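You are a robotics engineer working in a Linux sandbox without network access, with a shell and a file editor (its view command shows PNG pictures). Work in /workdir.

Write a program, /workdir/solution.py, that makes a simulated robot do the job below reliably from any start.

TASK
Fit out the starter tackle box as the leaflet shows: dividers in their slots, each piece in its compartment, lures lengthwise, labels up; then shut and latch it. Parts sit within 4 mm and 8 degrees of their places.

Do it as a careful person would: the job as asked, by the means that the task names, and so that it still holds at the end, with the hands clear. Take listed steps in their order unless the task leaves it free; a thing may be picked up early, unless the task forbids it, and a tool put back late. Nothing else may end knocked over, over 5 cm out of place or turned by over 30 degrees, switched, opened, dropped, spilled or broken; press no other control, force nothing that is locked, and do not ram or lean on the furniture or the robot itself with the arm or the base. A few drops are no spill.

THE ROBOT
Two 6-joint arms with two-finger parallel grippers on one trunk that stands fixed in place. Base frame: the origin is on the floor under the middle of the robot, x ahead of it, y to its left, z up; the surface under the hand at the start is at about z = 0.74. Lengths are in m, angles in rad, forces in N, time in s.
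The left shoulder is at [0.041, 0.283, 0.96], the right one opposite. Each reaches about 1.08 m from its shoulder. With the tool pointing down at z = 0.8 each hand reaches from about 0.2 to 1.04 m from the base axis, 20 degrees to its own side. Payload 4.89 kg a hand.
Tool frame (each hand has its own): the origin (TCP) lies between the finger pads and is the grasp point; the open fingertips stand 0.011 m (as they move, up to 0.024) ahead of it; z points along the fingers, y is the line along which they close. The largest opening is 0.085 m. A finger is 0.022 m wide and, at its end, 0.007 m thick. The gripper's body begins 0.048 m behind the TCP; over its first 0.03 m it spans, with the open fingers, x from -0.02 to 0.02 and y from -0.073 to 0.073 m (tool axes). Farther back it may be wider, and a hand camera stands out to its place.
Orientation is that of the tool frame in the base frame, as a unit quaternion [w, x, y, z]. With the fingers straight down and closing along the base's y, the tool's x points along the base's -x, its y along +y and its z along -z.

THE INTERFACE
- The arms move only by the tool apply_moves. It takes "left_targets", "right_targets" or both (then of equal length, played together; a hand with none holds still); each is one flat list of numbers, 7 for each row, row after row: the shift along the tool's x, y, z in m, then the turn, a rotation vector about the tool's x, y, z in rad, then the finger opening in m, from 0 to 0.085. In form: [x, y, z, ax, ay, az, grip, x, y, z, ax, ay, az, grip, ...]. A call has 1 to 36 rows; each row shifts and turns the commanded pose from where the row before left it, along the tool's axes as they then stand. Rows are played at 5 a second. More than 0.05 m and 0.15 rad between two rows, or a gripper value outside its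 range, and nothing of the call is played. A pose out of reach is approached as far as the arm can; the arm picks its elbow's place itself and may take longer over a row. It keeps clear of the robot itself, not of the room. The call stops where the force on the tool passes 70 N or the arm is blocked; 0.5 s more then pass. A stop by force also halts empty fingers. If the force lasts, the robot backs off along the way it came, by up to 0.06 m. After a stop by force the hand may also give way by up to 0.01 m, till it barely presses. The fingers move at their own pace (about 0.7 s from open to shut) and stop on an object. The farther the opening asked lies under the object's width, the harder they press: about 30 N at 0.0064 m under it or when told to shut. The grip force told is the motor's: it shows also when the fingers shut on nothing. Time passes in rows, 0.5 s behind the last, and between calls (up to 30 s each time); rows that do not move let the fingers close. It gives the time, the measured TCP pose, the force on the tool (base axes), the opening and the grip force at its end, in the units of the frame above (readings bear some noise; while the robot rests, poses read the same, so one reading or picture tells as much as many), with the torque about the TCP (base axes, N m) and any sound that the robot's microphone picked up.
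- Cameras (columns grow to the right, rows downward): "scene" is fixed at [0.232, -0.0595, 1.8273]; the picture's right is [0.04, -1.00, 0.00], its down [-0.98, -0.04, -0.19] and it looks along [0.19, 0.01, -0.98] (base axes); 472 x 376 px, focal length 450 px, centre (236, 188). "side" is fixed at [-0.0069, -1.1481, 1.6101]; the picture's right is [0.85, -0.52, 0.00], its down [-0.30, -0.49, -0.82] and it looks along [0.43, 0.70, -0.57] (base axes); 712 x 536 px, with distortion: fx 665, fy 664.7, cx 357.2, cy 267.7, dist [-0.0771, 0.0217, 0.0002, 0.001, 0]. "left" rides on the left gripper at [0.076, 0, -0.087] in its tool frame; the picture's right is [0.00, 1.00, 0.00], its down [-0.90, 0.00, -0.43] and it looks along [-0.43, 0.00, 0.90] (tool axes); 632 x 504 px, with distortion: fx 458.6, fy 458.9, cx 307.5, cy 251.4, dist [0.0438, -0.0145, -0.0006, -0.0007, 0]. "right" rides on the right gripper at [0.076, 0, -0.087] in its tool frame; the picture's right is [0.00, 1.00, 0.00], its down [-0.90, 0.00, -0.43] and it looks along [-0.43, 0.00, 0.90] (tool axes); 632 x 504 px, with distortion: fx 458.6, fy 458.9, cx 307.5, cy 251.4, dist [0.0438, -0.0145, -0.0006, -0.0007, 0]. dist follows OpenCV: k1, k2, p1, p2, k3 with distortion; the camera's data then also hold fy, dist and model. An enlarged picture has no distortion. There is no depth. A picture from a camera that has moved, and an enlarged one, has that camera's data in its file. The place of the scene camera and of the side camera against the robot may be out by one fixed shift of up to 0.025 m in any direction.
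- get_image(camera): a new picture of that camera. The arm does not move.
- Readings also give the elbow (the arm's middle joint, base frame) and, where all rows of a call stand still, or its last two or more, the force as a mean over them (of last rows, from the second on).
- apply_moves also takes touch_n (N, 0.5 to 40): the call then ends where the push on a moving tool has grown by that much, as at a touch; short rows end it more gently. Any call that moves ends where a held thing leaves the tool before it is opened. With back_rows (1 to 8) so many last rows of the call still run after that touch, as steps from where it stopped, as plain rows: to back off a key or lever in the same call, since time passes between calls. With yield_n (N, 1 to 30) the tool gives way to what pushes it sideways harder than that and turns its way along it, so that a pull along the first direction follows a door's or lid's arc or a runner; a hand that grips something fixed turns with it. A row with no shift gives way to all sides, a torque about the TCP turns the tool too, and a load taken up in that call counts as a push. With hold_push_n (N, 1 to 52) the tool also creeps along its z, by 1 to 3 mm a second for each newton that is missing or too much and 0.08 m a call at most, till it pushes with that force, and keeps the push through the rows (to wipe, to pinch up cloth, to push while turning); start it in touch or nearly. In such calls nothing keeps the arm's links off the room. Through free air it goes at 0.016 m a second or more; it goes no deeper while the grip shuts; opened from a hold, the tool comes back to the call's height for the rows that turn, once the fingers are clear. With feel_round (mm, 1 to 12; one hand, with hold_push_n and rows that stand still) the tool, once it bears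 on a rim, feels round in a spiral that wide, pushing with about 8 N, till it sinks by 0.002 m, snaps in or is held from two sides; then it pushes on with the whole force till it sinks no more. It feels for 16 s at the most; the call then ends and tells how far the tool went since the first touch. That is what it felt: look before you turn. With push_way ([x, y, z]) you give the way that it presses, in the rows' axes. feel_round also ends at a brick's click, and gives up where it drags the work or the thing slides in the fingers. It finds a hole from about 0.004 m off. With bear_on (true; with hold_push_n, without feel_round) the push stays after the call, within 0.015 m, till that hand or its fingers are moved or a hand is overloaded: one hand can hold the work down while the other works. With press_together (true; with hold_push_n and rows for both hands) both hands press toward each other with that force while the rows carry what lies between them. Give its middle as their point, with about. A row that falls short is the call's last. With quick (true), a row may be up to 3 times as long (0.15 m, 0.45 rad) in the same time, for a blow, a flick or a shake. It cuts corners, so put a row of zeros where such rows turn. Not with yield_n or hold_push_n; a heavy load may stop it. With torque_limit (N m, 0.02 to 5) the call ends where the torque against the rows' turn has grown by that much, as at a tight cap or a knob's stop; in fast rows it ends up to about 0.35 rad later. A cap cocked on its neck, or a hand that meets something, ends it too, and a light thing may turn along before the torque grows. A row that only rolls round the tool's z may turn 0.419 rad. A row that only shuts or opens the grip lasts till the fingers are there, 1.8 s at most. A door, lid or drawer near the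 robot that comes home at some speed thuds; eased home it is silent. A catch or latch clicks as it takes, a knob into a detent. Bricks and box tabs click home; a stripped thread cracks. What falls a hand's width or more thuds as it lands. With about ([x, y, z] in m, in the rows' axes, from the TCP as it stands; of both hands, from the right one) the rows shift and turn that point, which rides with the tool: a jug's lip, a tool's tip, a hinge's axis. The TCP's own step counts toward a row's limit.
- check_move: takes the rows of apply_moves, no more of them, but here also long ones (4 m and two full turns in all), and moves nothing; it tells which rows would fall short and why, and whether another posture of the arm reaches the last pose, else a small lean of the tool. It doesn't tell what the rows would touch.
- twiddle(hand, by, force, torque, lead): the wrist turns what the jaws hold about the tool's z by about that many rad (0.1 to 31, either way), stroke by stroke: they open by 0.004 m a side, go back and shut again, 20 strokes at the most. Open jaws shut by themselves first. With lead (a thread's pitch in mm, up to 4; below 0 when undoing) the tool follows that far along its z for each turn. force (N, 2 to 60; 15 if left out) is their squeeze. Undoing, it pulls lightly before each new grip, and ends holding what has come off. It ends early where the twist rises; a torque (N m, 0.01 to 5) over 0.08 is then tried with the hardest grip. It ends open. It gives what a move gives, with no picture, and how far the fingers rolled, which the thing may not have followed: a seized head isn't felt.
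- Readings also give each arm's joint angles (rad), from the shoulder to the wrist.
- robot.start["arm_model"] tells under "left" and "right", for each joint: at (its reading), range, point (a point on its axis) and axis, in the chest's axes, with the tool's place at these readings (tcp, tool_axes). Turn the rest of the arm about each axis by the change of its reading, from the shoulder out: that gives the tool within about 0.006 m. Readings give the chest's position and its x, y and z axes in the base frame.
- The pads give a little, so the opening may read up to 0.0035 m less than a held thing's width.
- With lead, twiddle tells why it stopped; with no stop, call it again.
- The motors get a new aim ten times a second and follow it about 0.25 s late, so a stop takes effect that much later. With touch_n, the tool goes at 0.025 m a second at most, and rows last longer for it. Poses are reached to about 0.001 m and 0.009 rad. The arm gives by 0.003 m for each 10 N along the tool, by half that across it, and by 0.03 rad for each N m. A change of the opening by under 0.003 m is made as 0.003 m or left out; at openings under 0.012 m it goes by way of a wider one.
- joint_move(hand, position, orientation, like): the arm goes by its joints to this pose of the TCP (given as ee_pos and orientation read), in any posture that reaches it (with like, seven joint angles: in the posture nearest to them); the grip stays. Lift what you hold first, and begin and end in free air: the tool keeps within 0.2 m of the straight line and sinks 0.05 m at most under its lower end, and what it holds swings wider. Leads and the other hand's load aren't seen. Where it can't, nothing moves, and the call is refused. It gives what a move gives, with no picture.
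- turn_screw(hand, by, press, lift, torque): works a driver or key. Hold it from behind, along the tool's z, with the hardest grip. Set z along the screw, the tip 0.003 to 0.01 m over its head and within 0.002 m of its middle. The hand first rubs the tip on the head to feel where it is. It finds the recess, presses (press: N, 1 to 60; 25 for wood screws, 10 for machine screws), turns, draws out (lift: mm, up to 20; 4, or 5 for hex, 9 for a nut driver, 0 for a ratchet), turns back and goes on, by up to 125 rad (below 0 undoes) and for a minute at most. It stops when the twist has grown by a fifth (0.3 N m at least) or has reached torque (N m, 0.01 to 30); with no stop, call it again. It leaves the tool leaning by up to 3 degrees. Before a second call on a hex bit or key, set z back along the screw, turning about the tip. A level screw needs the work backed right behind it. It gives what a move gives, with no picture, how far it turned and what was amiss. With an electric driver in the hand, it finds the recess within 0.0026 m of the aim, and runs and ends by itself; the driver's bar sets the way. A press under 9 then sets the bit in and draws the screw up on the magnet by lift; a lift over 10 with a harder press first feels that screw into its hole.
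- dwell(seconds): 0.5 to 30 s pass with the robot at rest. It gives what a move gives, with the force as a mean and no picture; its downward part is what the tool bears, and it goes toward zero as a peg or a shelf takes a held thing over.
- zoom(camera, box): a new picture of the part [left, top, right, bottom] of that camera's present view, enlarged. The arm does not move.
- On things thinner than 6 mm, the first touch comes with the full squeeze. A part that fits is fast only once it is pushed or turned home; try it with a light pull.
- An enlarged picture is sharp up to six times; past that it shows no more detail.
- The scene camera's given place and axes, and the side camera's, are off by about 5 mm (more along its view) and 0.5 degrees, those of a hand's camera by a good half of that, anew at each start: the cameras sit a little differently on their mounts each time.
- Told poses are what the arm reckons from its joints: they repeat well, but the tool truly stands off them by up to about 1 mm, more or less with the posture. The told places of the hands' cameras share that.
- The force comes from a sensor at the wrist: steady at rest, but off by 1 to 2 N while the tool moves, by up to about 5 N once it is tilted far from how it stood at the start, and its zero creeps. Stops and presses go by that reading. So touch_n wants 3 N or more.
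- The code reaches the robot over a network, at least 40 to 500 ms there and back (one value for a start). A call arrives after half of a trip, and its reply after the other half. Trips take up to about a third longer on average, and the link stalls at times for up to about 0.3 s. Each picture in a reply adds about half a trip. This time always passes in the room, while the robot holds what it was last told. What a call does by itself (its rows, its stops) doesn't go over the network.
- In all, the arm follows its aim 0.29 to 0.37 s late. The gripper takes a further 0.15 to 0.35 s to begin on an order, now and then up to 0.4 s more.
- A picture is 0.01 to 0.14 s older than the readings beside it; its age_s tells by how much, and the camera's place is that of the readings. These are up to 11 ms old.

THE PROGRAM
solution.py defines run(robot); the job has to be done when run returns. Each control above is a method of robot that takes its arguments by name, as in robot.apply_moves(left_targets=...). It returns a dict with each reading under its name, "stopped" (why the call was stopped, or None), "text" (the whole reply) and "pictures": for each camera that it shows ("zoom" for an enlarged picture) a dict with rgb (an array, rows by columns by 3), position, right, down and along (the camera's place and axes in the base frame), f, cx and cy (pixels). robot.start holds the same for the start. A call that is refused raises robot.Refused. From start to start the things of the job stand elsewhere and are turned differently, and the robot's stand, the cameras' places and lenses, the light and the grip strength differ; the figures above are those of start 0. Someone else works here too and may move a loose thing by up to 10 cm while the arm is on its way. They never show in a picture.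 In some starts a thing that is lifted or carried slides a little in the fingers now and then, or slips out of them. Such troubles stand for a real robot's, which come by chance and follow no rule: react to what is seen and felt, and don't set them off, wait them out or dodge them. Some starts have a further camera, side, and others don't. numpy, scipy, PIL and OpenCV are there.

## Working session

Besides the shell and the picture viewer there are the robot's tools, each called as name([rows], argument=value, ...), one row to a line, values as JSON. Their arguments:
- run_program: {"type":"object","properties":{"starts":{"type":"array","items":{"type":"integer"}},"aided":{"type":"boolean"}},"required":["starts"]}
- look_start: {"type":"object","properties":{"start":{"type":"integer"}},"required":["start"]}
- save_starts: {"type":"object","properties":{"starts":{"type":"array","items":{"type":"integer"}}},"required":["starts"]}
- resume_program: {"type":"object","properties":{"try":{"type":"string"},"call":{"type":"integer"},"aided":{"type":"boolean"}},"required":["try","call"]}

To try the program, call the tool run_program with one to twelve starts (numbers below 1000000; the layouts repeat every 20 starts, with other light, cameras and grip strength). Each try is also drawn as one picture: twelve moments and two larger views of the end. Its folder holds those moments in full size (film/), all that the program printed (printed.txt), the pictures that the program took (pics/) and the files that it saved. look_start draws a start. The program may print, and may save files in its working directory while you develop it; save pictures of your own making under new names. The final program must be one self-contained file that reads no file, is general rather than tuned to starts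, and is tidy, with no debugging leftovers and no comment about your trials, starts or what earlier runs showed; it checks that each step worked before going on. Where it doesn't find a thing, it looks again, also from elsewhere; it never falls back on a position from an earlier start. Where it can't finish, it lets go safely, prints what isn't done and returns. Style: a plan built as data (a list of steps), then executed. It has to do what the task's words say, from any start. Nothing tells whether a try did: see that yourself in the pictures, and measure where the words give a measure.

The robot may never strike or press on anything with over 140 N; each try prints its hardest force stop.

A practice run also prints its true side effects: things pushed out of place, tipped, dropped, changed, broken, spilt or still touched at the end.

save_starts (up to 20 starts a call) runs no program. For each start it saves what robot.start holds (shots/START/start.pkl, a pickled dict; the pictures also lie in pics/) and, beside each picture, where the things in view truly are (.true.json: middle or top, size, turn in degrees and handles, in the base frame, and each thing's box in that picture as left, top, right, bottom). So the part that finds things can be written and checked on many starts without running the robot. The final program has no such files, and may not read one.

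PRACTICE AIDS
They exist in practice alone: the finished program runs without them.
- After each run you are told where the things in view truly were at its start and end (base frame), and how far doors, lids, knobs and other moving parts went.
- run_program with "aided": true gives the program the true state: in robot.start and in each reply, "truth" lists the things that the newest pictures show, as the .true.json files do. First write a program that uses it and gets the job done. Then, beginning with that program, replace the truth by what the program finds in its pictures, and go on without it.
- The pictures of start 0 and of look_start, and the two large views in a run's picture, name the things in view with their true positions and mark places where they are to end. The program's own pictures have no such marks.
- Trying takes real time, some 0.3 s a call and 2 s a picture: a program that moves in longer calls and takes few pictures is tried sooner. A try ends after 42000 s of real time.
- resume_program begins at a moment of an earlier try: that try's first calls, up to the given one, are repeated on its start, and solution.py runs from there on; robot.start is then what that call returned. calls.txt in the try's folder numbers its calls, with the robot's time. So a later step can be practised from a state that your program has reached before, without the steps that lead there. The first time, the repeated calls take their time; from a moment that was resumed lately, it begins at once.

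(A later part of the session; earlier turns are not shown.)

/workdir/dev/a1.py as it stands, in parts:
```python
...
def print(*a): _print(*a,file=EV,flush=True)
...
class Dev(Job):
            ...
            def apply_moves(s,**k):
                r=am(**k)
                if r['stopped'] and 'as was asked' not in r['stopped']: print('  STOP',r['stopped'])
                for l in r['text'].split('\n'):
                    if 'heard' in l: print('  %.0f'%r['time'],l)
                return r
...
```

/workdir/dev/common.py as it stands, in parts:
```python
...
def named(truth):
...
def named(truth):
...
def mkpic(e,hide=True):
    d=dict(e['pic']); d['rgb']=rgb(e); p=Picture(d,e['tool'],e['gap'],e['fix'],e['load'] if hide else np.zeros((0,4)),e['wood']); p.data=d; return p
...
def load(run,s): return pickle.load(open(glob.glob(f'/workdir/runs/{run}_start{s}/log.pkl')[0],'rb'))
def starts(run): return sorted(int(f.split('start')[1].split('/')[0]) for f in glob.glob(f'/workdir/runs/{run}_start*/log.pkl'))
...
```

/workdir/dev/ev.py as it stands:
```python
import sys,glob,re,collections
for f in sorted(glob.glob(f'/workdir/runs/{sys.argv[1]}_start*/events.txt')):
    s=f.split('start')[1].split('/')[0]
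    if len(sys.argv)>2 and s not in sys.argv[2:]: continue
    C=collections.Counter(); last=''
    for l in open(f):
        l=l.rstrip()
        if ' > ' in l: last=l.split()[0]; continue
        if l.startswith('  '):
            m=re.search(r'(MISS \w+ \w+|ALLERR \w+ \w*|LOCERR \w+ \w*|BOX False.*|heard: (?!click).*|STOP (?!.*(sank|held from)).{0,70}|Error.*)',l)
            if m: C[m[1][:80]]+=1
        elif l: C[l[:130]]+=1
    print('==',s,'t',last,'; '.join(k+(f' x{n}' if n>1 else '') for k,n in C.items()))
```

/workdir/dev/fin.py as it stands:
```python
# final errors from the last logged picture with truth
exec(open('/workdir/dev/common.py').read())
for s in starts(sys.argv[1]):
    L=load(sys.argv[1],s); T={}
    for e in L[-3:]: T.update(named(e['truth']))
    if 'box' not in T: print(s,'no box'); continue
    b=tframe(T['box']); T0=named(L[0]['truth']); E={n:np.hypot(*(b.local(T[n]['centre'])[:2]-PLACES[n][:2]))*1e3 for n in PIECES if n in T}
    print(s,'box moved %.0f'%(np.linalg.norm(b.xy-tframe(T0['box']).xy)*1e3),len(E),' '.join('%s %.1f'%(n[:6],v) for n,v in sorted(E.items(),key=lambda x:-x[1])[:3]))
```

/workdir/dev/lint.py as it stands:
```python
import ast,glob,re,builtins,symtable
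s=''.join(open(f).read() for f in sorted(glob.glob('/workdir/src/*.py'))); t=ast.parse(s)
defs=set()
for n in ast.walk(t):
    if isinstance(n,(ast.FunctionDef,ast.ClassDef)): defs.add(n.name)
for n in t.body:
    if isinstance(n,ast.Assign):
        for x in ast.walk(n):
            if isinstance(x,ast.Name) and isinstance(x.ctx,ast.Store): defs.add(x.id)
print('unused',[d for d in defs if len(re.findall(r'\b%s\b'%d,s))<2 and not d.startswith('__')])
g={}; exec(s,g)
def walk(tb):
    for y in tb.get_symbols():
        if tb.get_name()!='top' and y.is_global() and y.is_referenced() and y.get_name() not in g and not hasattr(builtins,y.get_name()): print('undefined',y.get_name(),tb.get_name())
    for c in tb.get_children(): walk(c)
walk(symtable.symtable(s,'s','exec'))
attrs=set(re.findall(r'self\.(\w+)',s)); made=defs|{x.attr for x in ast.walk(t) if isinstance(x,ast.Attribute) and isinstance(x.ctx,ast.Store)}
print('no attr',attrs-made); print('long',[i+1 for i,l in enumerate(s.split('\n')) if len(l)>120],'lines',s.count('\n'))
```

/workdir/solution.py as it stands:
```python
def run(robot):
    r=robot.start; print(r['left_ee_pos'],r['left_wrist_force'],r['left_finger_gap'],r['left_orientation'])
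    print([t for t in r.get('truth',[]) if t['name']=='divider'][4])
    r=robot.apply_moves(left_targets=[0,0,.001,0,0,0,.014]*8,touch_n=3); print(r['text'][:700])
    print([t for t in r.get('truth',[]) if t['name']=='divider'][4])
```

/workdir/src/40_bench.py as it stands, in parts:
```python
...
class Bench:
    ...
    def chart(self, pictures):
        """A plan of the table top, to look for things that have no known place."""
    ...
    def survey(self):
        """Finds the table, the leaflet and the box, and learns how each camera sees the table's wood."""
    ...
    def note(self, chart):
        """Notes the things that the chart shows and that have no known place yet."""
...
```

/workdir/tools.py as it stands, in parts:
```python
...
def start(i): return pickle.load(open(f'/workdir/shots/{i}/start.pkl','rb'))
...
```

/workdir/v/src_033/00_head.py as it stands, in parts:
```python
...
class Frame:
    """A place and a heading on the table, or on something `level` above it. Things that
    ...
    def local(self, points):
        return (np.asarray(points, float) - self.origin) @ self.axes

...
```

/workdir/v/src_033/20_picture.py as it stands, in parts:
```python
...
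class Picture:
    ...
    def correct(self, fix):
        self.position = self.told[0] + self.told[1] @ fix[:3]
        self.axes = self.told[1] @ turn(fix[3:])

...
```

```bash
cd /workdir && cat runs/037_start240/printed.txt | cut -c1-600; grep "force on the tool" runs/0[23]*/events.txt | cut -c1-150
```

```text
[0.4458, -0.0454, 0.8059] [0.2, 0.0, -0.2] 0.014 [0.0, 0.17, 0.985, -0.002]
{'name': 'divider', 'centre': [0.442, -0.056, 0.761], 'size': [0.002, 0.057, 0.035], 'yaw': -110.0, 'tilt': 0, 'foot_top_z': [0.744, 0.779]}
time: 307.3
left_ee_pos: [0.4466, -0.0461, 0.8037]
left_orientation: [-0.001, 0.17, 0.985, -0.003]
left_wrist_force: [0.3, 0.1, 0.2]
left_moment: [0.01, 0.05, -0.01]
left_finger_gap: 0.014
left_finger_force: 0.0
left_joint angles: [0.653, 0.532, 0.0, 1.836, 2.37, 1.566, 0.312]
left_elbow: [0.2272, 0.2831, 1.3261]
right_ee_pos: [0.3992, -0.4701, 1.0997]
right_orientation: [-0.002, 0.001, 1.0, -0.001]
right_wrist_force: [0.2, 0.1, 0.2]
right_moment: [0.0, 0.02, -0.02]
right_finger_gap: 0.0852
right_finger_force: 0.0
right_joint angles: [-0.546, -0.426, 0.0, 2.009, 1.581, 1.574, -0.545]
right_elbow: [-0.0861, -0.323, 1.347]
left joints allow a turn about the tool's z of: [3.316, -2.618]
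chest p
{'name': 'divider', 'centre': [0.443, -0.056, 0.761], 'size': [0.002, 0.057, 0.035], 'yaw': -109.0, 'tilt': 0, 'foot_top_z': [0.744, 0.779]}
runs/020_start100/events.txt:  STOP stopped in row 12 (left hand): the force on the tool changed by as much as was asked; the commanded pose now lies 
runs/020_start100/events.txt:  STOP stopped in row 7 (right hand): the force on the tool changed by as much as was asked; the commanded pose now lies 
runs/020_start100/events.txt:  STOP stopped in row 7 (right hand): the force on the tool changed by as much as was asked; the commanded pose now lies 
runs/020_start100/events.txt:  STOP stopped in row 8 (right hand): the force on the tool changed by as much as was asked; the commanded pose now lies 
runs/020_start100/events.txt:  STOP stopped in row 8 (right hand): the force on the tool changed by as much as was asked; the commanded pose now lies 
runs/020_start100/events.txt:  STOP stopped in row 8 (right hand): the force on the tool changed by as much as was asked; the commanded pose now lies 
runs/020_start100/events.txt:  STOP stopped in row 8 (right hand): the force on the tool changed by as much as was asked; the commanded pose now lies 
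runs/020_start100/events.txt:  STOP stopped in row 7 (right hand): the force on the tool changed by as much as was asked; the commanded pose now lies 
runs/020_start100/events.txt:  STOP stopped in row 8 (left hand): the force on the tool changed by as much as was asked; the commanded pose now lies o
runs/020_start102/events.txt:  STOP stopped in row 4 (left hand): the force on the tool changed by as much as was asked; the commanded pose now lies o
runs/020_start102/events.txt:  STOP stopped in row 5 (left hand): the force on the tool changed by as much as was asked; the commanded pose now lies o
runs/020_start102/events.txt:  STOP stopped in row 12 (left hand): the force on the tool changed by as much as was asked; the commanded pose now lies 
runs/020_start102/events.txt:  STOP stopped in row 5 (left hand): the force on the tool changed by as much as was asked; the commanded pose now lies o
runs/020_start102/events.txt:  STOP stopped in row 5 (left hand): the force on the tool changed by as much as was asked; the commanded pose now lies o
runs/020_start102/events.txt:  STOP stopped in row 5 (left hand): the force on the tool changed by as much as was asked; the commanded pose now lies o
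runs/020_start102/events.txt:  STOP stopped in row 5 (left hand): the force on the tool changed by as much as was asked; the commanded pose now lies o
runs/020_start102/events.txt:  STOP stopped in row 5 (left hand): the force on the tool changed by as much as was asked; the commanded pose now lies o
runs/020_start102/events.txt:  STOP stopped in row 5 (left hand): the force on the tool changed by as much as was asked; the commanded pose now lies o
runs/020_start102/events.txt:  STOP stopped in row 5 (left hand): the force on the tool changed by as much as was asked; the commanded pose now lies o
runs/020_start102/events.txt:  STOP stopped in row 5 (left hand): the force on the tool changed by as much as was asked; the commanded pose now lies o
runs/020_start102/events.txt:  STOP stopped in row 5 (left hand): the force on the tool changed by as much as was asked; the commanded pose now lies o
runs/020_start102/events.txt:  STOP stopped in row 5 (left hand): the force on the tool changed by as much as was asked; the commanded pose now lies o
runs/020_start102/events.txt:  STOP stopped in row 5 (left hand): the force on the tool changed by as much as was asked; the commanded pose now lies o
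runs/020_start102/events.txt:  STOP stopped in row 5 (left hand): the force on the tool changed by as much as was asked; the commanded pose now lies o
runs/020_start102/events.txt:  STOP stopped in row 12 (right hand): the force on the tool changed by as much as was asked; the commanded pose now lies
runs/020_start102/events.txt:  STOP stopped in row 8 (left hand): the force on the tool changed by as much as was asked; the commanded pose now lies o
runs/020_start103/events.txt:  STOP stopped in row 5 (left hand): the force on the tool changed by as much as was asked; the commanded pose now lies o
runs/020_start103/events.txt:  STOP stopped in row 5 (left hand): the force on the tool changed by as much as was asked; the commanded pose now lies o
runs/020_start103/events.txt:  STOP stopped in row 5 (left hand): the force on the tool changed by as much as was asked; the commanded pose now lies o
runs/020_start103/events.txt:  STOP stopped in row 8 (left hand): the force on the tool changed by as much as was asked; the commanded pose now lies o
runs/020_start104/events.txt:  STOP stopped in row 5 (left hand): the force on the tool changed by as much as was asked; the commanded pose now lies o
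runs/020_start104/events.txt:  STOP stopped in row 5 (left hand): the force on the tool changed by as much as was asked; the commanded pose now lies o
runs/020_start104/events.txt:  STOP stopped in row 5 (left hand): the force on the tool changed by as much as was asked; the commanded pose now lies o
runs/020_start104/events.txt:  STOP stopped in row 5 (left hand): the force on the tool changed by as much as was asked; the commanded pose now lies o
runs/020_start104/events.txt:  STOP stopped in row 5 (left hand): the force on the tool changed by as much as was asked; the commanded pose now lies o
runs/020_start104/events.txt:  STOP stopped in row 11 (left hand): the force on the tool changed by as much as was asked; the commanded pose now lies 
runs/020_start105/events.txt:  STOP stopped in row 5 (left hand): the force on the tool changed by as much as was asked; the commanded pose now lies o
runs/020_start105/events.txt:  STOP stopped in row 12 (left hand): the force on the tool changed by as much as was asked; the commanded pose now lies 
runs/020_start105/events.txt:  STOP stopped in row 6 (left hand): the force on the tool changed by as much as was asked; the commanded pose now lies o
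runs/020_start105/events.txt:  STOP stopped in row 8 (right hand): the force on the tool changed by as much as was asked; the commanded pose now lies 
runs/020_start106/events.txt:  STOP stopped in row 6 (left hand): the force on the tool changed by as much as was asked; the commanded pose now lies o
runs/020_start106/events.txt:  STOP stopped in row 5 (left hand): the force on the tool changed by as much as was asked; the commanded pose now lies o
runs/020_start106/events.txt:  STOP stopped in row 5 (left hand): the force on the tool changed by as much as was asked; the commanded pose now lies o
runs/020_start106/events.txt:  STOP stopped in row 5 (left hand): the force on the tool changed by as much as was asked; the commanded pose now lies o
runs/020_start106/events.txt:  STOP stopped in row 12 (left hand): the force on the tool changed by as much as was asked; the commanded pose now lies 
runs/020_start106/events.txt:  STOP stopped in row 12 (left hand): the force on the tool changed by as much as was asked; the commanded pose now lies 
runs/020_start106/events.txt:  STOP stopped in row 5 (left hand): the force on the tool changed by as much as was asked; the commanded pose now lies o
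runs/020_start106/events.txt:  STOP stopped in row 5 (left hand): the force on the tool changed by as much as was asked; the commanded pose now lies o
runs/020_start106/events.txt:  STOP stopped in row 5 (left hand): the force on the tool changed by as much as was asked; the commanded pose now lies o
runs/020_start106/events.txt:  STOP stopped in row 5 (left hand): the force on the tool changed by as much as was asked; the commanded pose now lies o
runs/020_start107/events.txt:  STOP stopped in row 5 (left hand): the force on the tool changed by as much as was asked; the commanded pose now lies o
runs/020_start107/events.txt:  STOP stopped in row 12 (left hand): the force on the tool changed by as much as was asked; the commanded pose now lies 
runs/020_start107/events.txt:  STOP stopped in row 5 (left hand): the force on the tool changed by as much as was asked; the commanded pose now lies o
runs/020_start107/events.txt:  STOP stopped in row 12 (left hand): the force on the tool changed by as much as was asked; the commanded pose now lies 
runs/020_start107/events.txt:  STOP stopped in row 4 (left hand): the force on the tool changed by as much as was asked; the commanded pose now lies o
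runs/020_start107/events.txt:  STOP stopped in row 4 (left hand): the force on the tool changed by as much as was asked; the commanded pose now lies o
runs/020_start107/events.txt:  STOP stopped in row 12 (left hand): the force on the tool changed by as much as was asked; the commanded pose now lies 
runs/020_start107/events.txt:  STOP stopped in row 4 (left hand): the force on the tool changed by as much as was asked; the commanded pose now lies o
runs/020_start107/events.txt:  STOP stopped in row 4 (left hand): the force on the tool changed by as much as was asked; the commanded pose now lies o
runs/020_start107/events.txt:  STOP stopped in row 4 (left hand): the force on the tool changed by as much as was asked; the commanded pose now lies o
runs/020_start108/events.txt:  STOP stopped in row 5 (left hand): the force on the tool changed by as much as was asked; the commanded pose now lies o
runs/020_start108/events.txt:  STOP stopped in row 6 (left hand): the force on the tool changed by as much as was asked; the commanded pose now lies o
runs/020_start108/events.txt:  STOP stopped in row 5 (left hand): the force on the tool changed by as much as was asked; the commanded pose now lies o
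runs/020_start108/events.txt:  STOP stopped in row 5 (left hand): the force on the tool changed by as much as was asked; the commanded pose now lies o
runs/020_start108/events.txt:  STOP stopped in row 5 (left hand): the force on the tool changed by as much as was asked; the commanded pose now lies o
runs/020_start108/events.txt:  STOP stopped in row 5 (left hand): the force on the tool changed by as much as was asked; the commanded pose now lies o
runs/020_start108/events.txt:  STOP stopped in row 12 (right hand): the force on the tool changed by as much as was asked; the commanded pose now lies
runs/020_start108/events.txt:  STOP stopped in row 8 (left hand): the force on the tool changed by as much as was asked; the commanded pose now lies o
runs/020_start109/events.txt:  STOP stopped in row 5 (left hand): the force on the tool changed by as much as was asked; the commanded pose now lies o
runs/020_start109/events.txt:  STOP stopped in row 5 (left hand): the force on the tool changed by as much as was asked; the commanded pose now lies o
runs/020_start109/events.txt:  STOP stopped in row 5 (left hand): the force on the tool changed by as much as was asked; the commanded pose now lies o
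runs/020_start109/events.txt:  STOP stopped in row 5 (left hand): the force on the tool changed by as much as was asked; the commanded pose now lies o
runs/020_start109/events.txt:  STOP stopped in row 12 (right hand): the force on the tool changed by as much as was asked; the commanded pose now lies
runs/020_start109/events.txt:  STOP stopped in row 12 (right hand): the force on the tool changed by as much as was asked; the commanded pose now lies
runs/020_start109/events.txt:  STOP stopped in row 12 (right hand): the force on the tool changed by as much as was asked; the commanded pose now lies
runs/020_start109/events.txt:  STOP stopped in row 10 (right hand): the force on the tool changed by as much as was asked; the commanded pose now lies
runs/020_start110/events.txt:  STOP stopped in row 5 (left hand): the force on the tool changed by as much as was asked; the commanded pose now lies o
runs/020_start110/events.txt:  STOP stopped in row 4 (left hand): the force on the tool changed by as much as was asked; the commanded pose now lies o
runs/020_start110/events.txt:  STOP stopped in row 5 (left hand): the force on the tool changed by as much as was asked; the commanded pose now lies o
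runs/020_start110/events.txt:  STOP stopped in row 5 (left hand): the force on the tool changed by as much as was asked; the commanded pose now lies o
runs/020_start110/events.txt:  STOP stopped in row 4 (left hand): the force on the tool changed by as much as was asked; the commanded pose now lies o
runs/020_start110/events.txt:  STOP stopped in row 4 (left hand): the force on the tool changed by as much as was asked; the commanded pose now lies o
runs/020_start110/events.txt:  STOP stopped in row 4 (left hand): the force on the tool changed by as much as was asked; the commanded pose now lies o
runs/020_start110/events.txt:  STOP stopped in row 5 (left hand): the force on the tool changed by as much as was asked; the commanded pose now lies o
runs/020_start110/events.txt:  STOP stopped in row 5 (left hand): the force on the tool changed by as much as was asked; the commanded pose now lies o
runs/020_start110/events.txt:  STOP stopped in row 5 (left hand): the force on the tool changed by as much as was asked; the commanded pose now lies o
runs/020_start110/events.txt:  STOP stopped in row 5 (left hand): the force on the tool changed by as much as was asked; the commanded pose now lies o
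runs/020_start110/events.txt:  STOP stopped in row 5 (left hand): the force on the tool changed by as much as was asked; the commanded pose now lies o
runs/020_start110/events.txt:  STOP stopped in row 5 (left hand): the force on the tool changed by as much as was asked; the commanded pose now lies o
runs/020_start110/events.txt:  STOP stopped in row 12 (right hand): the force on the tool changed by as much as was asked; the commanded pose now lies
runs/020_start110/events.txt:  STOP stopped in row 8 (left hand): the force on the tool changed by as much as was asked; the commanded pose now lies o
runs/020_start111/events.txt:  STOP stopped in row 5 (left hand): the force on the tool changed by as much as was asked; the commanded pose now lies o
runs/020_start111/events.txt:  STOP stopped in row 5 (left hand): the force on the tool changed by as much as was asked; the commanded pose now lies o
runs/020_start111/events.txt:  STOP stopped in row 5 (left hand): the force on the tool changed by as much as was asked; the commanded pose now lies o
runs/020_start111/events.txt:  STOP stopped in row 9 (left hand): the force on the tool changed by as much as was asked; the commanded pose now lies o
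runs/020_start112/events.txt:  STOP stopped in row 6 (left hand): the force on the tool changed by as much as was asked; the commanded pose now lies o
runs/020_start112/events.txt:  STOP stopped in row 6 (left hand): the force on the tool changed by as much as was asked; the commanded pose now lies o
runs/020_start112/events.txt:  STOP stopped in row 5 (left hand): the force on the tool changed by as much as was asked; the commanded pose now lies o
runs/020_start112/events.txt:  STOP stopped in row 5 (left hand): the force on the tool changed by as much as was asked; the commanded pose now lies o
runs/020_start112/events.txt:  STOP stopped in row 5 (left hand): the force on the tool changed by as much as was asked; the commanded pose now lies o
runs/020_start112/events.txt:  STOP stopped in row 4 (left hand): the force on the tool changed by as much as was asked; the commanded pose now lies o
runs/020_start112/events.txt:  STOP stopped in row 5 (left hand): the force on the tool changed by as much as was asked; the commanded pose now lies o
runs/020_start112/events.txt:  STOP stopped in row 5 (left hand): the force on the tool changed by as much as was asked; the commanded pose now lies o
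runs/020_start112/events.txt:  STOP stopped in row 4 (left hand): the force on the tool changed by as much as was asked; the commanded pose now lies o
runs/020_start112/events.txt:  STOP stopped in row 5 (left hand): the force on the tool changed by as much as was asked; the commanded pose now lies o
runs/020_start112/events.txt:  STOP stopped in row 5 (left hand): the force on the tool changed by as much as was asked; the commanded pose now lies o
runs/020_start112/events.txt:  STOP stopped in row 5 (left hand): the force on the tool changed by as much as was asked; the commanded pose now lies o
runs/020_start112/events.txt:  STOP stopped in row 5 (left hand): the force on the tool changed by as much as was asked; the commanded pose now lies o
runs/020_start112/events.txt:  STOP stopped in row 12 (left hand): the force on the tool changed by as much as was asked; the commanded pose now lies 
runs/020_start112/events.txt:  STOP stopped in row 8 (right hand): the force on the tool changed by as much as was asked; the commanded pose now lies 
runs/024_start206/events.txt:  196 STOP stopped in row 1 (left hand): the force on the tool passed its limit at 70 N (the readings are from after the 
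runs/031_start230/events.txt:  1404 STOP stopped in row 12 (left hand): the force on the tool passed its limit at 70 N (the readings are from after th
runs/031_start238/events.txt:  1031 STOP stopped in row 7 (right hand): the force on the tool passed its limit at 70 N (the readings are from after th
runs/036_start240/events.txt:  307 STOP stopped in row 4 (left hand): the force on the tool passed its limit at 70 N (the readings are from after the 
```

```bash
cd /workdir && cat > dev/t_stock.py <<'E'
exec(open('/workdir/dev/common.py').read())
half=int(sys.argv[1]); k=0; n=0; miss=0
for run in ('024','029','030','031','032','033','036'):
    for s in starts(run):
        k+=1
        if k%2!=half: continue
        L=load(run,s)
        class R: start=tools.start(0)
        job=Job(R()); fix={h:[x for x in L if x['hand']==h][-1]['fix'] for h in HANDS}
        views={h:[mkpic({**e,'wood':None}) for e in L[:10] if e['hand']==h] for h in HANDS}
        job.views_of_table=lambda:views
        job.survey(); job.box=Frame(*next(e for e in L if e['part'] not in('survey','left','right'))['box'])
        for h in HANDS:
            for p in views[h]: p.correct(fix[h])
        job.note(job.chart(sum(views.values(),[]))); T={}
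        for e in L[:10]: T.update(named(e['truth']))
        bad=[(n_,np.round(job.box.local(job.seen[n_].origin)[:2]*1e3),np.round(job.box.local(T[n_]['centre'])[:2]*1e3)) for n_ in PARTS if n_ in job.seen and n_ in T and n_ in PIECES and np.linalg.norm(job.seen[n_].xy-T[n_]['centre'][:2])>.012]
        gone=[(n_,np.round(job.box.local(T[n_]['centre'])[:2]*1e3)) for n_ in PIECES if n_ not in job.seen and n_ in T and not(abs(job.box.local(T[n_]['centre'])[0])<.15 and .09<job.box.local(T[n_]['centre'])[1]<.3)]
        rack=job.rack and np.linalg.norm(job.rack.xy-np.mean([T[d]['centre'][:2] for d in DIVIDERS],0)); n+=1
        if bad or gone or not rack or rack>.01: print(run,s,'BAD',bad,'GONE',gone,'rack',rack)
print(n,'starts')
E
(OMP_NUM_THREADS=1 timeout 570 python dev/t_stock.py 0 > v/s0.txt 2>&1 &  OMP_NUM_THREADS=1 timeout 570 python dev/t_stock.py 1 > v/s1.txt 2>&1; wait); cat v/s0.txt v/s1.txt | cut -c1-250 | tail -30
```

```text
029 215 BAD [] GONE [('popper', array([-160., -431.]))] rack 0.0011666666666666492
29 starts
024 206 BAD [] GONE [] rack 0.0
029 210 BAD [('popper', array([ -0., 188.]), array([ 29., 170.]))] GONE [] rack 0.0010000000000000009
036 250 BAD [('popper', array([  7., 185.]), array([ 30., 170.]))] GONE [] rack 0.0030000000000000027
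29 starts
```

```bash
cd /workdir && python dev/lint.py; rm -rf v/src_038; cp -r src v/src_038; cat src/*.py dev/a2.py > solution.py
```

```text
unused []
no attr set()
long [344, 769, 1370, 2052] lines 2539
```

run_program(starts=[250,252,253,254,255,256,257,258,259], aided=true)

```text
start 250: the program ran to its end; ended at 978 s after 508 calls; force stops 0; side effects: none; picture: runs/038_start250/film.png
truly, at the start (base frame, m): starter tackle box middle [0.54, 0.023, 0.76], turned -167.0 degrees; divider middle [0.63, 0.355, 0.762], turned -90.0 degrees; divider middle [0.63, 0.321, 0.762], turned -90.0 degrees; divider middle [0.63, 0.287, 0.762], turned -90.0 degrees; divider middle [0.63, 0.253, 0.762], turned -90.0 degrees; divider middle [0.63, 0.219, 0.762], turned -90.0 degrees; divider middle [0.63, 0.185, 0.762], turned -90.0 degrees; leader spool middle [0.795, 0.145, 0.749], turned -46.0 degrees; popper middle [0.55, -0.15, 0.749], turned 166.0 degrees; split shot tin middle [0.473, 0.236, 0.75], turned 141.0 degrees; bead jar middle [0.731, 0.425, 0.754], turned 80.0 degrees; bobber middle [0.507, -0.385, 0.756], turned 35.0 degrees; crankbait middle [0.57, -0.319, 0.748], turned -26.0 degrees; crankbait middle [0.731, -0.332, 0.748], turned -15.0 degrees; cannonball sinker middle [0.689, -0.127, 0.753], turned -4.0 degrees; hook tin middle [0.721, 0.343, 0.75], turned 103.0 degrees
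truly, at the end (base frame, m): starter tackle box middle [0.539, 0.021, 0.76], turned -166.0 degrees; divider middle [0.607, -0.026, 0.761], turned -166.0 degrees; divider middle [0.5, -0.052, 0.761], turned -166.0 degrees; divider middle [0.592, 0.033, 0.761], turned -166.0 degrees; divider middle [0.521, 0.016, 0.761], turned -166.0 degrees; divider middle [0.542, 0.084, 0.761], turned -166.0 degrees; divider middle [0.471, 0.067, 0.761], turned -166.0 degrees; leader spool middle [0.633, -0.018, 0.753], turned -123.0 degrees; popper middle [0.553, -0.038, 0.753], turned -167.0 degrees; split shot tin middle [0.473, -0.056, 0.754], turned 71.0 degrees; bead jar middle [0.619, 0.04, 0.758], turned 92.0 degrees; bobber middle [0.556, 0.024, 0.76], turned -41.0 degrees; crankbait middle [0.477, 0.005, 0.752], turned -167.0 degrees; crankbait middle [0.587, 0.095, 0.752], turned -166.0 degrees; cannonball sinker middle [0.506, 0.076, 0.757], turned -110.0 degrees; hook tin middle [0.443, 0.06, 0.754], turned 112.0 degrees

start 252: the program ran to its end; ended at 923 s after 506 calls; force stops 0; side effects: none; picture: runs/038_start252/film.png
truly, at the start (base frame, m): starter tackle box middle [0.549, -0.091, 0.76], turned 79.0 degrees; divider middle [0.515, 0.27, 0.762], turned -95.0 degrees; divider middle [0.512, 0.237, 0.762], turned -95.0 degrees; divider middle [0.509, 0.203, 0.762], turned -95.0 degrees; divider middle [0.505, 0.169, 0.762], turned -95.0 degrees; divider middle [0.502, 0.135, 0.762], turned -95.0 degrees; divider middle [0.499, 0.101, 0.762], turned -95.0 degrees; leader spool middle [0.344, 0.258, 0.749], turned 172.0 degrees; popper middle [0.31, -0.475, 0.749], turned -141.0 degrees; split shot tin middle [0.521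, 0.388, 0.75], turned 22.0 degrees; bead jar middle [0.716, 0.258, 0.754], turned 123.0 degrees; bobber middle [0.414, -0.288, 0.756], turned 162.0 degrees; crankbait middle [0.34, -0.32, 0.748], turned 138.0 degrees; crankbait middle [0.458, -0.417, 0.748], turned 105.0 degrees; cannonball sinker middle [0.348, -0.171, 0.753], turned 95.0 degrees; hook tin middle [0.644, 0.12, 0.75], turned -35.0 degrees
truly, at the end (base frame, m): starter tackle box middle [0.555, -0.094, 0.76], turned 79.0 degrees; divider middle [0.485, -0.137, 0.761], turned -101.0 degrees; divider middle [0.506, -0.028, 0.761], turned -101.0 degrees; divider middle [0.545, -0.148, 0.761], turned -102.0 degrees; divider middle [0.559, -0.077, 0.761], turned -101.0 degrees; divider middle [0.612, -0.124, 0.761], turned -101.0 degrees; divider middle [0.626, -0.053, 0.761], turned -101.0 degrees; leader spool middle [0.479, -0.164, 0.753], turned 156.0 degrees; popper middle [0.495, -0.083, 0.753], turned 79.0 degrees; split shot tin middle [0.511, -0.001, 0.754], turned -64.0 degrees; bead jar middle [0.538, -0.175, 0.758], turned 115.0 degrees; bobber middle [0.551, -0.113, 0.76], turned 150.0 degrees; crankbait middle [0.568, -0.031, 0.752], turned 79.0 degrees; crankbait middle [0.602, -0.17, 0.752], turned 79.0 degrees; cannonball sinker middle [0.618, -0.088, 0.757], turned 84.0 degrees; hook tin middle [0.631, -0.025, 0.754], turned -43.0 degrees

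start 253: the program ran to its end; ended at 975 s after 519 calls; force stops 0; side effects: none; picture: runs/038_start253/film.png
truly, at the start (base frame, m): starter tackle box middle [0.711, -0.04, 0.76], turned -49.0 degrees; divider middle [0.677, 0.311, 0.762], turned -109.0 degrees; divider middle [0.665, 0.278, 0.762], turned -109.0 degrees; divider middle [0.654, 0.246, 0.762], turned -109.0 degrees; divider middle [0.643, 0.214, 0.762], turned -109.0 degrees; divider middle [0.632, 0.182, 0.762], turned -109.0 degrees; divider middle [0.621, 0.15, 0.762], turned -109.0 degrees; leader spool middle [0.408, 0.057, 0.749], turned 34.0 degrees; popper middle [0.566, -0.457, 0.749], turned 168.0 degrees; split shot tin middle [0.526, 0.405, 0.75], turned -119.0 degrees; bead jar middle [0.696, 0.427, 0.754], turned -69.0 degrees; bobber middle [0.53, -0.235, 0.756], turned 18.0 degrees; crankbait middle [0.715, -0.447, 0.748], turned 166.0 degrees; crankbait middle [0.542, -0.373, 0.748], turned -131.0 degrees; cannonball sinker middle [0.758, -0.219, 0.753], turned -101.0 degrees; hook tin middle [0.505, 0.312, 0.75], turned -2.0 degrees
truly, at the end (base frame, m): starter tackle box middle [0.705, -0.044, 0.76], turned -50.0 degrees; divider middle [0.715, 0.038, 0.761], turned -50.0 degrees; divider middle [0.787, -0.046, 0.761], turned -50.0 degrees; divider middle [0.669, -0.002, 0.761], turned -50.0 degrees; divider middle [0.716, -0.057, 0.761], turned -50.0 degrees; divider middle [0.646, -0.07, 0.761], turned -50.0 degrees; divider middle [0.694, -0.125, 0.761], turned -49.0 degrees; leader spool middle [0.698, 0.057, 0.753], turned 85.0 degrees; popper middle [0.752, -0.006, 0.753], turned -50.0 degrees; split shot tin middle [0.803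, -0.067, 0.754], turned -83.0 degrees; bead jar middle [0.652, 0.019, 0.758], turned -57.0 degrees; bobber middle [0.692, -0.03, 0.76], turned 87.0 degrees; crankbait middle [0.746, -0.094, 0.752], turned -50.0 degrees; crankbait middle [0.617, -0.035, 0.752], turned -50.0 degrees; cannonball sinker middle [0.669, -0.097, 0.757], turned -93.0 degrees; hook tin middle [0.711, -0.146, 0.754], turned 8.0 degrees

start 254: the program ran to its end; ended at 940 s after 503 calls; force stops 0; side effects: none; picture: runs/038_start254/film.png
truly, at the start (base frame, m): starter tackle box middle [0.554, -0.03, 0.76], turned -13.0 degrees; divider middle [0.611, 0.336, 0.762], turned -75.0 degrees; divider middle [0.62, 0.304, 0.762], turned -75.0 degrees; divider middle [0.629, 0.271, 0.762], turned -75.0 degrees; divider middle [0.638, 0.238, 0.762], turned -75.0 degrees; divider middle [0.646, 0.205, 0.762], turned -75.0 degrees; divider middle [0.655, 0.172, 0.762], turned -75.0 degrees; leader spool middle [0.44, 0.144, 0.749], turned 33.0 degrees; popper middle [0.485, -0.296, 0.749], turned 61.0 degrees; split shot tin middle [0.537, 0.477, 0.75], turned 57.0 degrees; bead jar middle [0.428, 0.351, 0.754], turned 40.0 degrees; bobber middle [0.555, -0.31, 0.756], turned -76.0 degrees; crankbait middle [0.749, -0.253, 0.748], turned -81.0 degrees; crankbait middle [0.457, -0.444, 0.748], turned -141.0 degrees; cannonball sinker middle [0.398, -0.208, 0.753], turned -40.0 degrees; hook tin middle [0.513, 0.292, 0.75], turned 41.0 degrees
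truly, at the end (base frame, m): starter tackle box middle [0.554, -0.037, 0.76], turned -12.0 degrees; divider middle [0.513, 0.034, 0.761], turned -12.0 degrees; divider middle [0.62, 0.011, 0.761], turned -12.0 degrees; divider middle [0.5, -0.026, 0.761], turned -12.0 degrees; divider middle [0.571, -0.041, 0.761], turned -12.0 degrees; divider middle [0.523, -0.093, 0.761], turned -12.0 degrees; divider middle [0.595, -0.109, 0.761], turned -12.0 degrees; leader spool middle [0.485, 0.04, 0.753], turned -42.0 degrees; popper middle [0.567, 0.023, 0.753], turned -14.0 degrees; split shot tin middle [0.648, 0.003, 0.754], turned 131.0 degrees; bead jar middle [0.472, -0.019, 0.758], turned 27.0 degrees; bobber middle [0.535, -0.033, 0.76], turned 36.0 degrees; crankbait middle [0.616, -0.051, 0.752], turned -12.0 degrees; crankbait middle [0.477, -0.081, 0.752], turned -14.0 degrees; cannonball sinker middle [0.559, -0.1, 0.757], turned 39.0 degrees; hook tin middle [0.621, -0.114, 0.754], turned 31.0 degrees

start 255: the program ran to its end; ended at 1073 s after 519 calls; force stops 0; side effects: none; picture: runs/038_start255/film.png
truly, at the start (base frame, m): starter tackle box middle [0.741, -0.045, 0.76], turned 2.0 degrees; divider middle [0.65, 0.272, 0.762], turned -87.0 degrees; divider middle [0.652, 0.238, 0.762], turned -87.0 degrees; divider middle [0.653, 0.204, 0.762], turned -87.0 degrees; divider middle [0.655, 0.17, 0.762], turned -87.0 degrees; divider middle [0.657, 0.136, 0.762], turned -87.0 degrees; divider middle [0.658, 0.102, 0.762], turned -87.0 degrees; leader spool middle [0.48, 0.226, 0.749], turned -76.0 degrees; popper middle [0.594, -0.483, 0.749], turned 120.0 degrees; split shot tin middle [0.911, 0.077, 0.75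], turned 31.0 degrees; bead jar middle [0.458, 0.313, 0.754], turned -103.0 degrees; bobber middle [0.649, -0.232, 0.756], turned -49.0 degrees; crankbait middle [0.572, -0.14, 0.748], turned -125.0 degrees; crankbait middle [0.47, -0.288, 0.748], turned -62.0 degrees; cannonball sinker middle [0.49, -0.217, 0.753], turned 14.0 degrees; hook tin middle [0.804, 0.208, 0.75], turned -113.0 degrees
truly, at the end (base frame, m): starter tackle box middle [0.744, -0.061, 0.76], turned 3.0 degrees; divider middle [0.686, -0.003, 0.761], turned 3.0 degrees; divider middle [0.796, 0.003, 0.761], turned -177.0 degrees; divider middle [0.689, -0.064, 0.761], turned -178.0 degrees; divider middle [0.762, -0.061, 0.761], turned -178.0 degrees; divider middle [0.729, -0.124, 0.761], turned -177.0 degrees; divider middle [0.801, -0.12, 0.761], turned 3.0 degrees; leader spool middle [0.66, -0.005, 0.753], turned 13.0 degrees; popper middle [0.742, -0.001, 0.753], turned 2.0 degrees; split shot tin middle [0.823, 0.003, 0.754], turned -85.0 degrees; bead jar middle [0.661, -0.064, 0.758], turned -99.0 degrees; bobber middle [0.726, -0.063, 0.76], turned -136.0 degrees; crankbait middle [0.808, -0.057, 0.752], turned 3.0 degrees; crankbait middle [0.683, -0.125, 0.752], turned 4.0 degrees; cannonball sinker middle [0.765, -0.121, 0.757], turned -74.0 degrees; hook tin middle [0.829, -0.118, 0.754], turned -20.0 degrees

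start 256: the program ran to its end; ended at 1015 s after 511 calls; force stops 1, the hardest at 70 N; side effects: none; picture: runs/038_start256/film.png
truly, at the start (base frame, m): starter tackle box middle [0.557, -0.078, 0.76], turned 35.0 degrees; divider middle [0.581, 0.28, 0.762], turned -88.0 degrees; divider middle [0.582, 0.246, 0.762], turned -88.0 degrees; divider middle [0.583, 0.212, 0.762], turned -88.0 degrees; divider middle [0.584, 0.178, 0.762], turned -88.0 degrees; divider middle [0.585, 0.144, 0.762], turned -88.0 degrees; divider middle [0.586, 0.11, 0.762], turned -88.0 degrees; leader spool middle [0.411, 0.185, 0.749], turned -48.0 degrees; popper middle [0.663, -0.389, 0.749], turned 103.0 degrees; split shot tin middle [0.424, 0.277, 0.75], turned 1.0 degrees; bead jar middle [0.348, 0.351, 0.754], turned 150.0 degrees; bobber middle [0.439, -0.287, 0.756], turned 16.0 degrees; crankbait middle [0.355, -0.224, 0.748], turned -133.0 degrees; crankbait middle [0.479, -0.385, 0.748], turned -65.0 degrees; cannonball sinker middle [0.33, -0.155, 0.753], turned -155.0 degrees; hook tin middle [0.73, 0.235, 0.75], turned 39.0 degrees
truly, at the end (base frame, m): starter tackle box middle [0.552, -0.072, 0.76], turned 35.0 degrees; divider middle [0.471, -0.054, 0.761], turned -145.0 degrees; divider middle [0.562, 0.009, 0.761], turned -145.0 degrees; divider middle [0.507, -0.104, 0.761], turned -145.0 degrees; divider middle [0.567, -0.061, 0.761], turned -145.0 degrees; divider middle [0.572, -0.133, 0.761], turned -145.0 degrees; divider middle [0.632, -0.091, 0.761], turned -145.0 degrees; leader spool middle [0.448, -0.07, 0.753], turned 164.0 degrees; popper middle [0.516, -0.022, 0.753], turned 35.0 degrees; split shot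 tin middle [0.585, 0.025, 0.754], turned -48.0 degrees; bead jar middle [0.484, -0.119, 0.758], turned 149.0 degrees; bobber middle [0.537, -0.082, 0.76], turned -40.0 degrees; crankbait middle [0.603, -0.035, 0.752], turned 35.0 degrees; crankbait middle [0.535, -0.157, 0.752], turned 34.0 degrees; cannonball sinker middle [0.602, -0.111, 0.757], turned 151.0 degrees; hook tin middle [0.654, -0.074, 0.754], turned 37.0 degrees

start 257: the program ran to its end; ended at 1158 s after 508 calls; force stops 0; side effects: none; picture: runs/038_start257/film.png
truly, at the start (base frame, m): starter tackle box middle [0.539, 0.009, 0.76], turned 147.0 degrees; divider middle [0.578, 0.352, 0.762], turned -89.0 degrees; divider middle [0.578, 0.318, 0.762], turned -89.0 degrees; divider middle [0.579, 0.284, 0.762], turned -89.0 degrees; divider middle [0.579, 0.25, 0.762], turned -89.0 degrees; divider middle [0.579, 0.216, 0.762], turned -89.0 degrees; divider middle [0.58, 0.182, 0.762], turned -89.0 degrees; leader spool middle [0.438, 0.236, 0.749], turned 162.0 degrees; popper middle [0.71, -0.339, 0.749], turned 110.0 degrees; split shot tin middle [0.672, 0.316, 0.75], turned 0.0 degrees; bead jar middle [0.663, 0.449, 0.754], turned -25.0 degrees; bobber middle [0.439, -0.228, 0.756], turned 162.0 degrees; crankbait middle [0.508, -0.245, 0.748], turned -118.0 degrees; crankbait middle [0.369, -0.388, 0.748], turned 152.0 degrees; cannonball sinker middle [0.539, -0.352, 0.753], turned -143.0 degrees; hook tin middle [0.341, 0.108, 0.75], turned -31.0 degrees
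truly, at the end (base frame, m): starter tackle box middle [0.533, 0.005, 0.76], turned 147.0 degrees; divider middle [0.546, -0.076, 0.761], turned -33.0 degrees; divider middle [0.454, -0.017, 0.761], turned -33.0 degrees; divider middle [0.58, -0.025, 0.761], turned -33.0 degrees; divider middle [0.518, 0.014, 0.761], turned -33.0 degrees; divider middle [0.582, 0.046, 0.761], turned -33.0 degrees; divider middle [0.52, 0.086, 0.761], turned -33.0 degrees; leader spool middle [0.57, -0.091, 0.753], turned 43.0 degrees; popper middle [0.501, -0.046, 0.753], turned 146.0 degrees; split shot tin middle [0.432, -0.001, 0.754], turned 59.0 degrees; bead jar middle [0.603, -0.04, 0.758], turned -18.0 degrees; bobber middle [0.549, -0.005, 0.76], turned -170.0 degrees; crankbait middle [0.479, 0.039, 0.752], turned 148.0 degrees; crankbait middle [0.619, 0.021, 0.752], turned 147.0 degrees; cannonball sinker middle [0.55, 0.065, 0.757], turned -87.0 degrees; hook tin middle [0.496, 0.101, 0.754], turned -41.0 degrees

start 258: the program ran to its end; ended at 893 s after 486 calls; force stops 0; side effects: none; picture: runs/038_start258/film.png
truly, at the start (base frame, m): starter tackle box middle [0.554, -0.144, 0.76], turned -114.0 degrees; divider middle [0.554, 0.25, 0.762], turned -70.0 degrees; divider middle [0.565, 0.218, 0.762], turned -70.0 degrees; divider middle [0.576, 0.186, 0.762], turned -70.0 degrees; divider middle [0.588, 0.154, 0.762], turned -70.0 degrees; divider middle [0.599, 0.121, 0.762], turned -70.0 degrees; divider middle [0.61, 0.089, 0.762], turned -70.0 degrees; leader spool middle [0.41, 0.11, 0.749], turned -96.0 degrees; popper middle [0.562, -0.379, 0.749], turned 133.0 degrees; split shot tin middle [0.754, 0.023,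 0.75], turned 97.0 degrees; bead jar middle [0.739, 0.198, 0.754], turned -71.0 degrees; bobber middle [0.516, -0.457, 0.756], turned -66.0 degrees; crankbait middle [0.561, -0.574, 0.748], turned -29.0 degrees; crankbait middle [0.44, -0.363, 0.748], turned -178.0 degrees; cannonball sinker middle [0.423, -0.496, 0.753], turned 124.0 degrees; hook tin middle [0.455, 0.251, 0.75], turned -18.0 degrees
truly, at the end (base frame, m): starter tackle box middle [0.561, -0.141, 0.76], turned -112.0 degrees; divider middle [0.639, -0.113, 0.761], turned -112.0 degrees; divider middle [0.597, -0.215, 0.761], turned -112.0 degrees; divider middle [0.582, -0.09, 0.761], turned -112.0 degrees; divider middle [0.554, -0.157, 0.761], turned -112.0 degrees; divider middle [0.511, -0.101, 0.761], turned -112.0 degrees; divider middle [0.483, -0.169, 0.761], turned -112.0 degrees; leader spool middle [0.649, -0.088, 0.753], turned -123.0 degrees; popper middle [0.617, -0.164, 0.753], turned -113.0 degrees; split shot tin middle [0.586, -0.24, 0.754], turned 79.0 degrees; bead jar middle [0.593, -0.065, 0.758], turned -66.0 degrees; bobber middle [0.568, -0.124, 0.76], turned -89.0 degrees; crankbait middle [0.537, -0.199, 0.752], turned -113.0 degrees; crankbait middle [0.529, -0.057, 0.752], turned -113.0 degrees; cannonball sinker middle [0.497, -0.135, 0.757], turned 102.0 degrees; hook tin middle [0.473, -0.194, 0.754], turned -8.0 degrees

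start 259: the program ran to its end; ended at 1091 s after 569 calls; force stops 0; side effects: none; picture: runs/038_start259/film.png
truly, at the start (base frame, m): starter tackle box middle [0.677, -0.099, 0.76], turned -21.0 degrees; divider middle [0.658, 0.24, 0.762], turned -86.0 degrees; divider middle [0.66, 0.206, 0.762], turned -86.0 degrees; divider middle [0.663, 0.172, 0.762], turned -86.0 degrees; divider middle [0.665, 0.139, 0.762], turned -86.0 degrees; divider middle [0.668, 0.105, 0.762], turned -86.0 degrees; divider middle [0.671, 0.071, 0.762], turned -86.0 degrees; leader spool middle [0.469, -0.036, 0.749], turned -151.0 degrees; popper middle [0.431, -0.199, 0.749], turned 76.0 degrees; split shot tin middle [0.458, 0.154, 0.75], turned -27.0 degrees; bead jar middle [0.516, 0.292, 0.754], turned -58.0 degrees; bobber middle [0.677, -0.483, 0.756], turned -50.0 degrees; crankbait middle [0.462, -0.1, 0.748], turned -8.0 degrees; crankbait middle [0.544, -0.418, 0.748], turned 167.0 degrees; cannonball sinker middle [0.619, -0.366, 0.753], turned 8.0 degrees; hook tin middle [0.812, 0.271, 0.75], turned 164.0 degrees
truly, at the end (base frame, m): starter tackle box middle [0.672, -0.113, 0.76], turned -21.0 degrees; divider middle [0.643, -0.036, 0.761], turned -21.0 degrees; divider middle [0.745, -0.076, 0.761], turned -21.0 degrees; divider middle [0.621, -0.093, 0.761], turned -21.0 degrees; divider middle [0.689, -0.119, 0.761], turned -21.0 degrees; divider middle [0.634, -0.164, 0.761], turned -21.0 degrees; divider middle [0.702, -0.19, 0.761], turned -21.0 degrees; leader spool middle [0.615, -0.027, 0.753], turned -147.0 degrees; popper middle [0.694, -0.056, 0.753], turned -21.0 degrees; split shot tin middle [0.77, -0.087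, 0.754], turned 42.0 degrees; bead jar middle [0.595, -0.084, 0.758], turned -47.0 degrees; bobber middle [0.655, -0.106, 0.76], turned 19.0 degrees; crankbait middle [0.733, -0.136, 0.752], turned -21.0 degrees; crankbait middle [0.592, -0.148, 0.752], turned -21.0 degrees; cannonball sinker middle [0.668, -0.177, 0.757], turned 74.0 degrees; hook tin middle [0.728, -0.199, 0.754], turned -90.0 degrees
```

```bash
cd /workdir && python dev/ev.py 038 | sed 's/BOX False 0.0 [a-z_]*\( x[0-9]*\)\?; //g; s/STOP stopped in row [0-9]* (\w* hand): the held thing left the tool; the comma\w*/SLIP/g' | cut -c1-700; python dev/fin.py 038
```

```text
== 250 t 924 LOCERR popper ; stow popper: the popper lies the other way round; The box is fitted out, shut and latched.
== 252 t 873 SLIP; stow split shot tin: the split shot tin has not come along; stow popper: the right hand cannot take the popper to its place; The box is fitted out, shut and latched.
== 253 t 934 SLIP; The box is fitted out, shut and latched.
== 254 t 899 The box is fitted out, shut and latched.
== 255 t 1025 The box is fitted out, shut and latched.
== 256 t 961 STOP stopped in row 1 (left hand): the force on the tool passed its limit a; The box is fitted out, shut and latched.
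== 257 t 1100 SLIP; stow bead jar: the bead jar has not come along; The box is fitted out, shut and latched.
== 258 t 849 MISS purple crankbait x3; stow purple crankbait: the purple crankbait is no longer where it was; The box is fitted out, shut and latched.
== 259 t 1049 The box is fitted out, shut and latched.
250 box moved 2 9 split  2.3 bobber 1.6 hook t 1.1
252 box moved 7 9 purple 1.3 bead j 1.2 bobber 1.2
253 box moved 7 9 split  2.1 leader 1.6 bobber 1.3
254 box moved 7 9 purple 2.7 split  2.5 bead j 1.4
255 box moved 16 9 leader 1.8 popper 1.5 bead j 1.4
256 box moved 8 9 purple 2.0 green  1.7 leader 1.4
257 box moved 7 9 split  1.5 sinker 1.4 popper 1.2
258 box moved 8 9 green  1.7 purple 1.5 bead j 1.2
259 box moved 15 9 purple 2.3 leader 1.8 split  1.7
```

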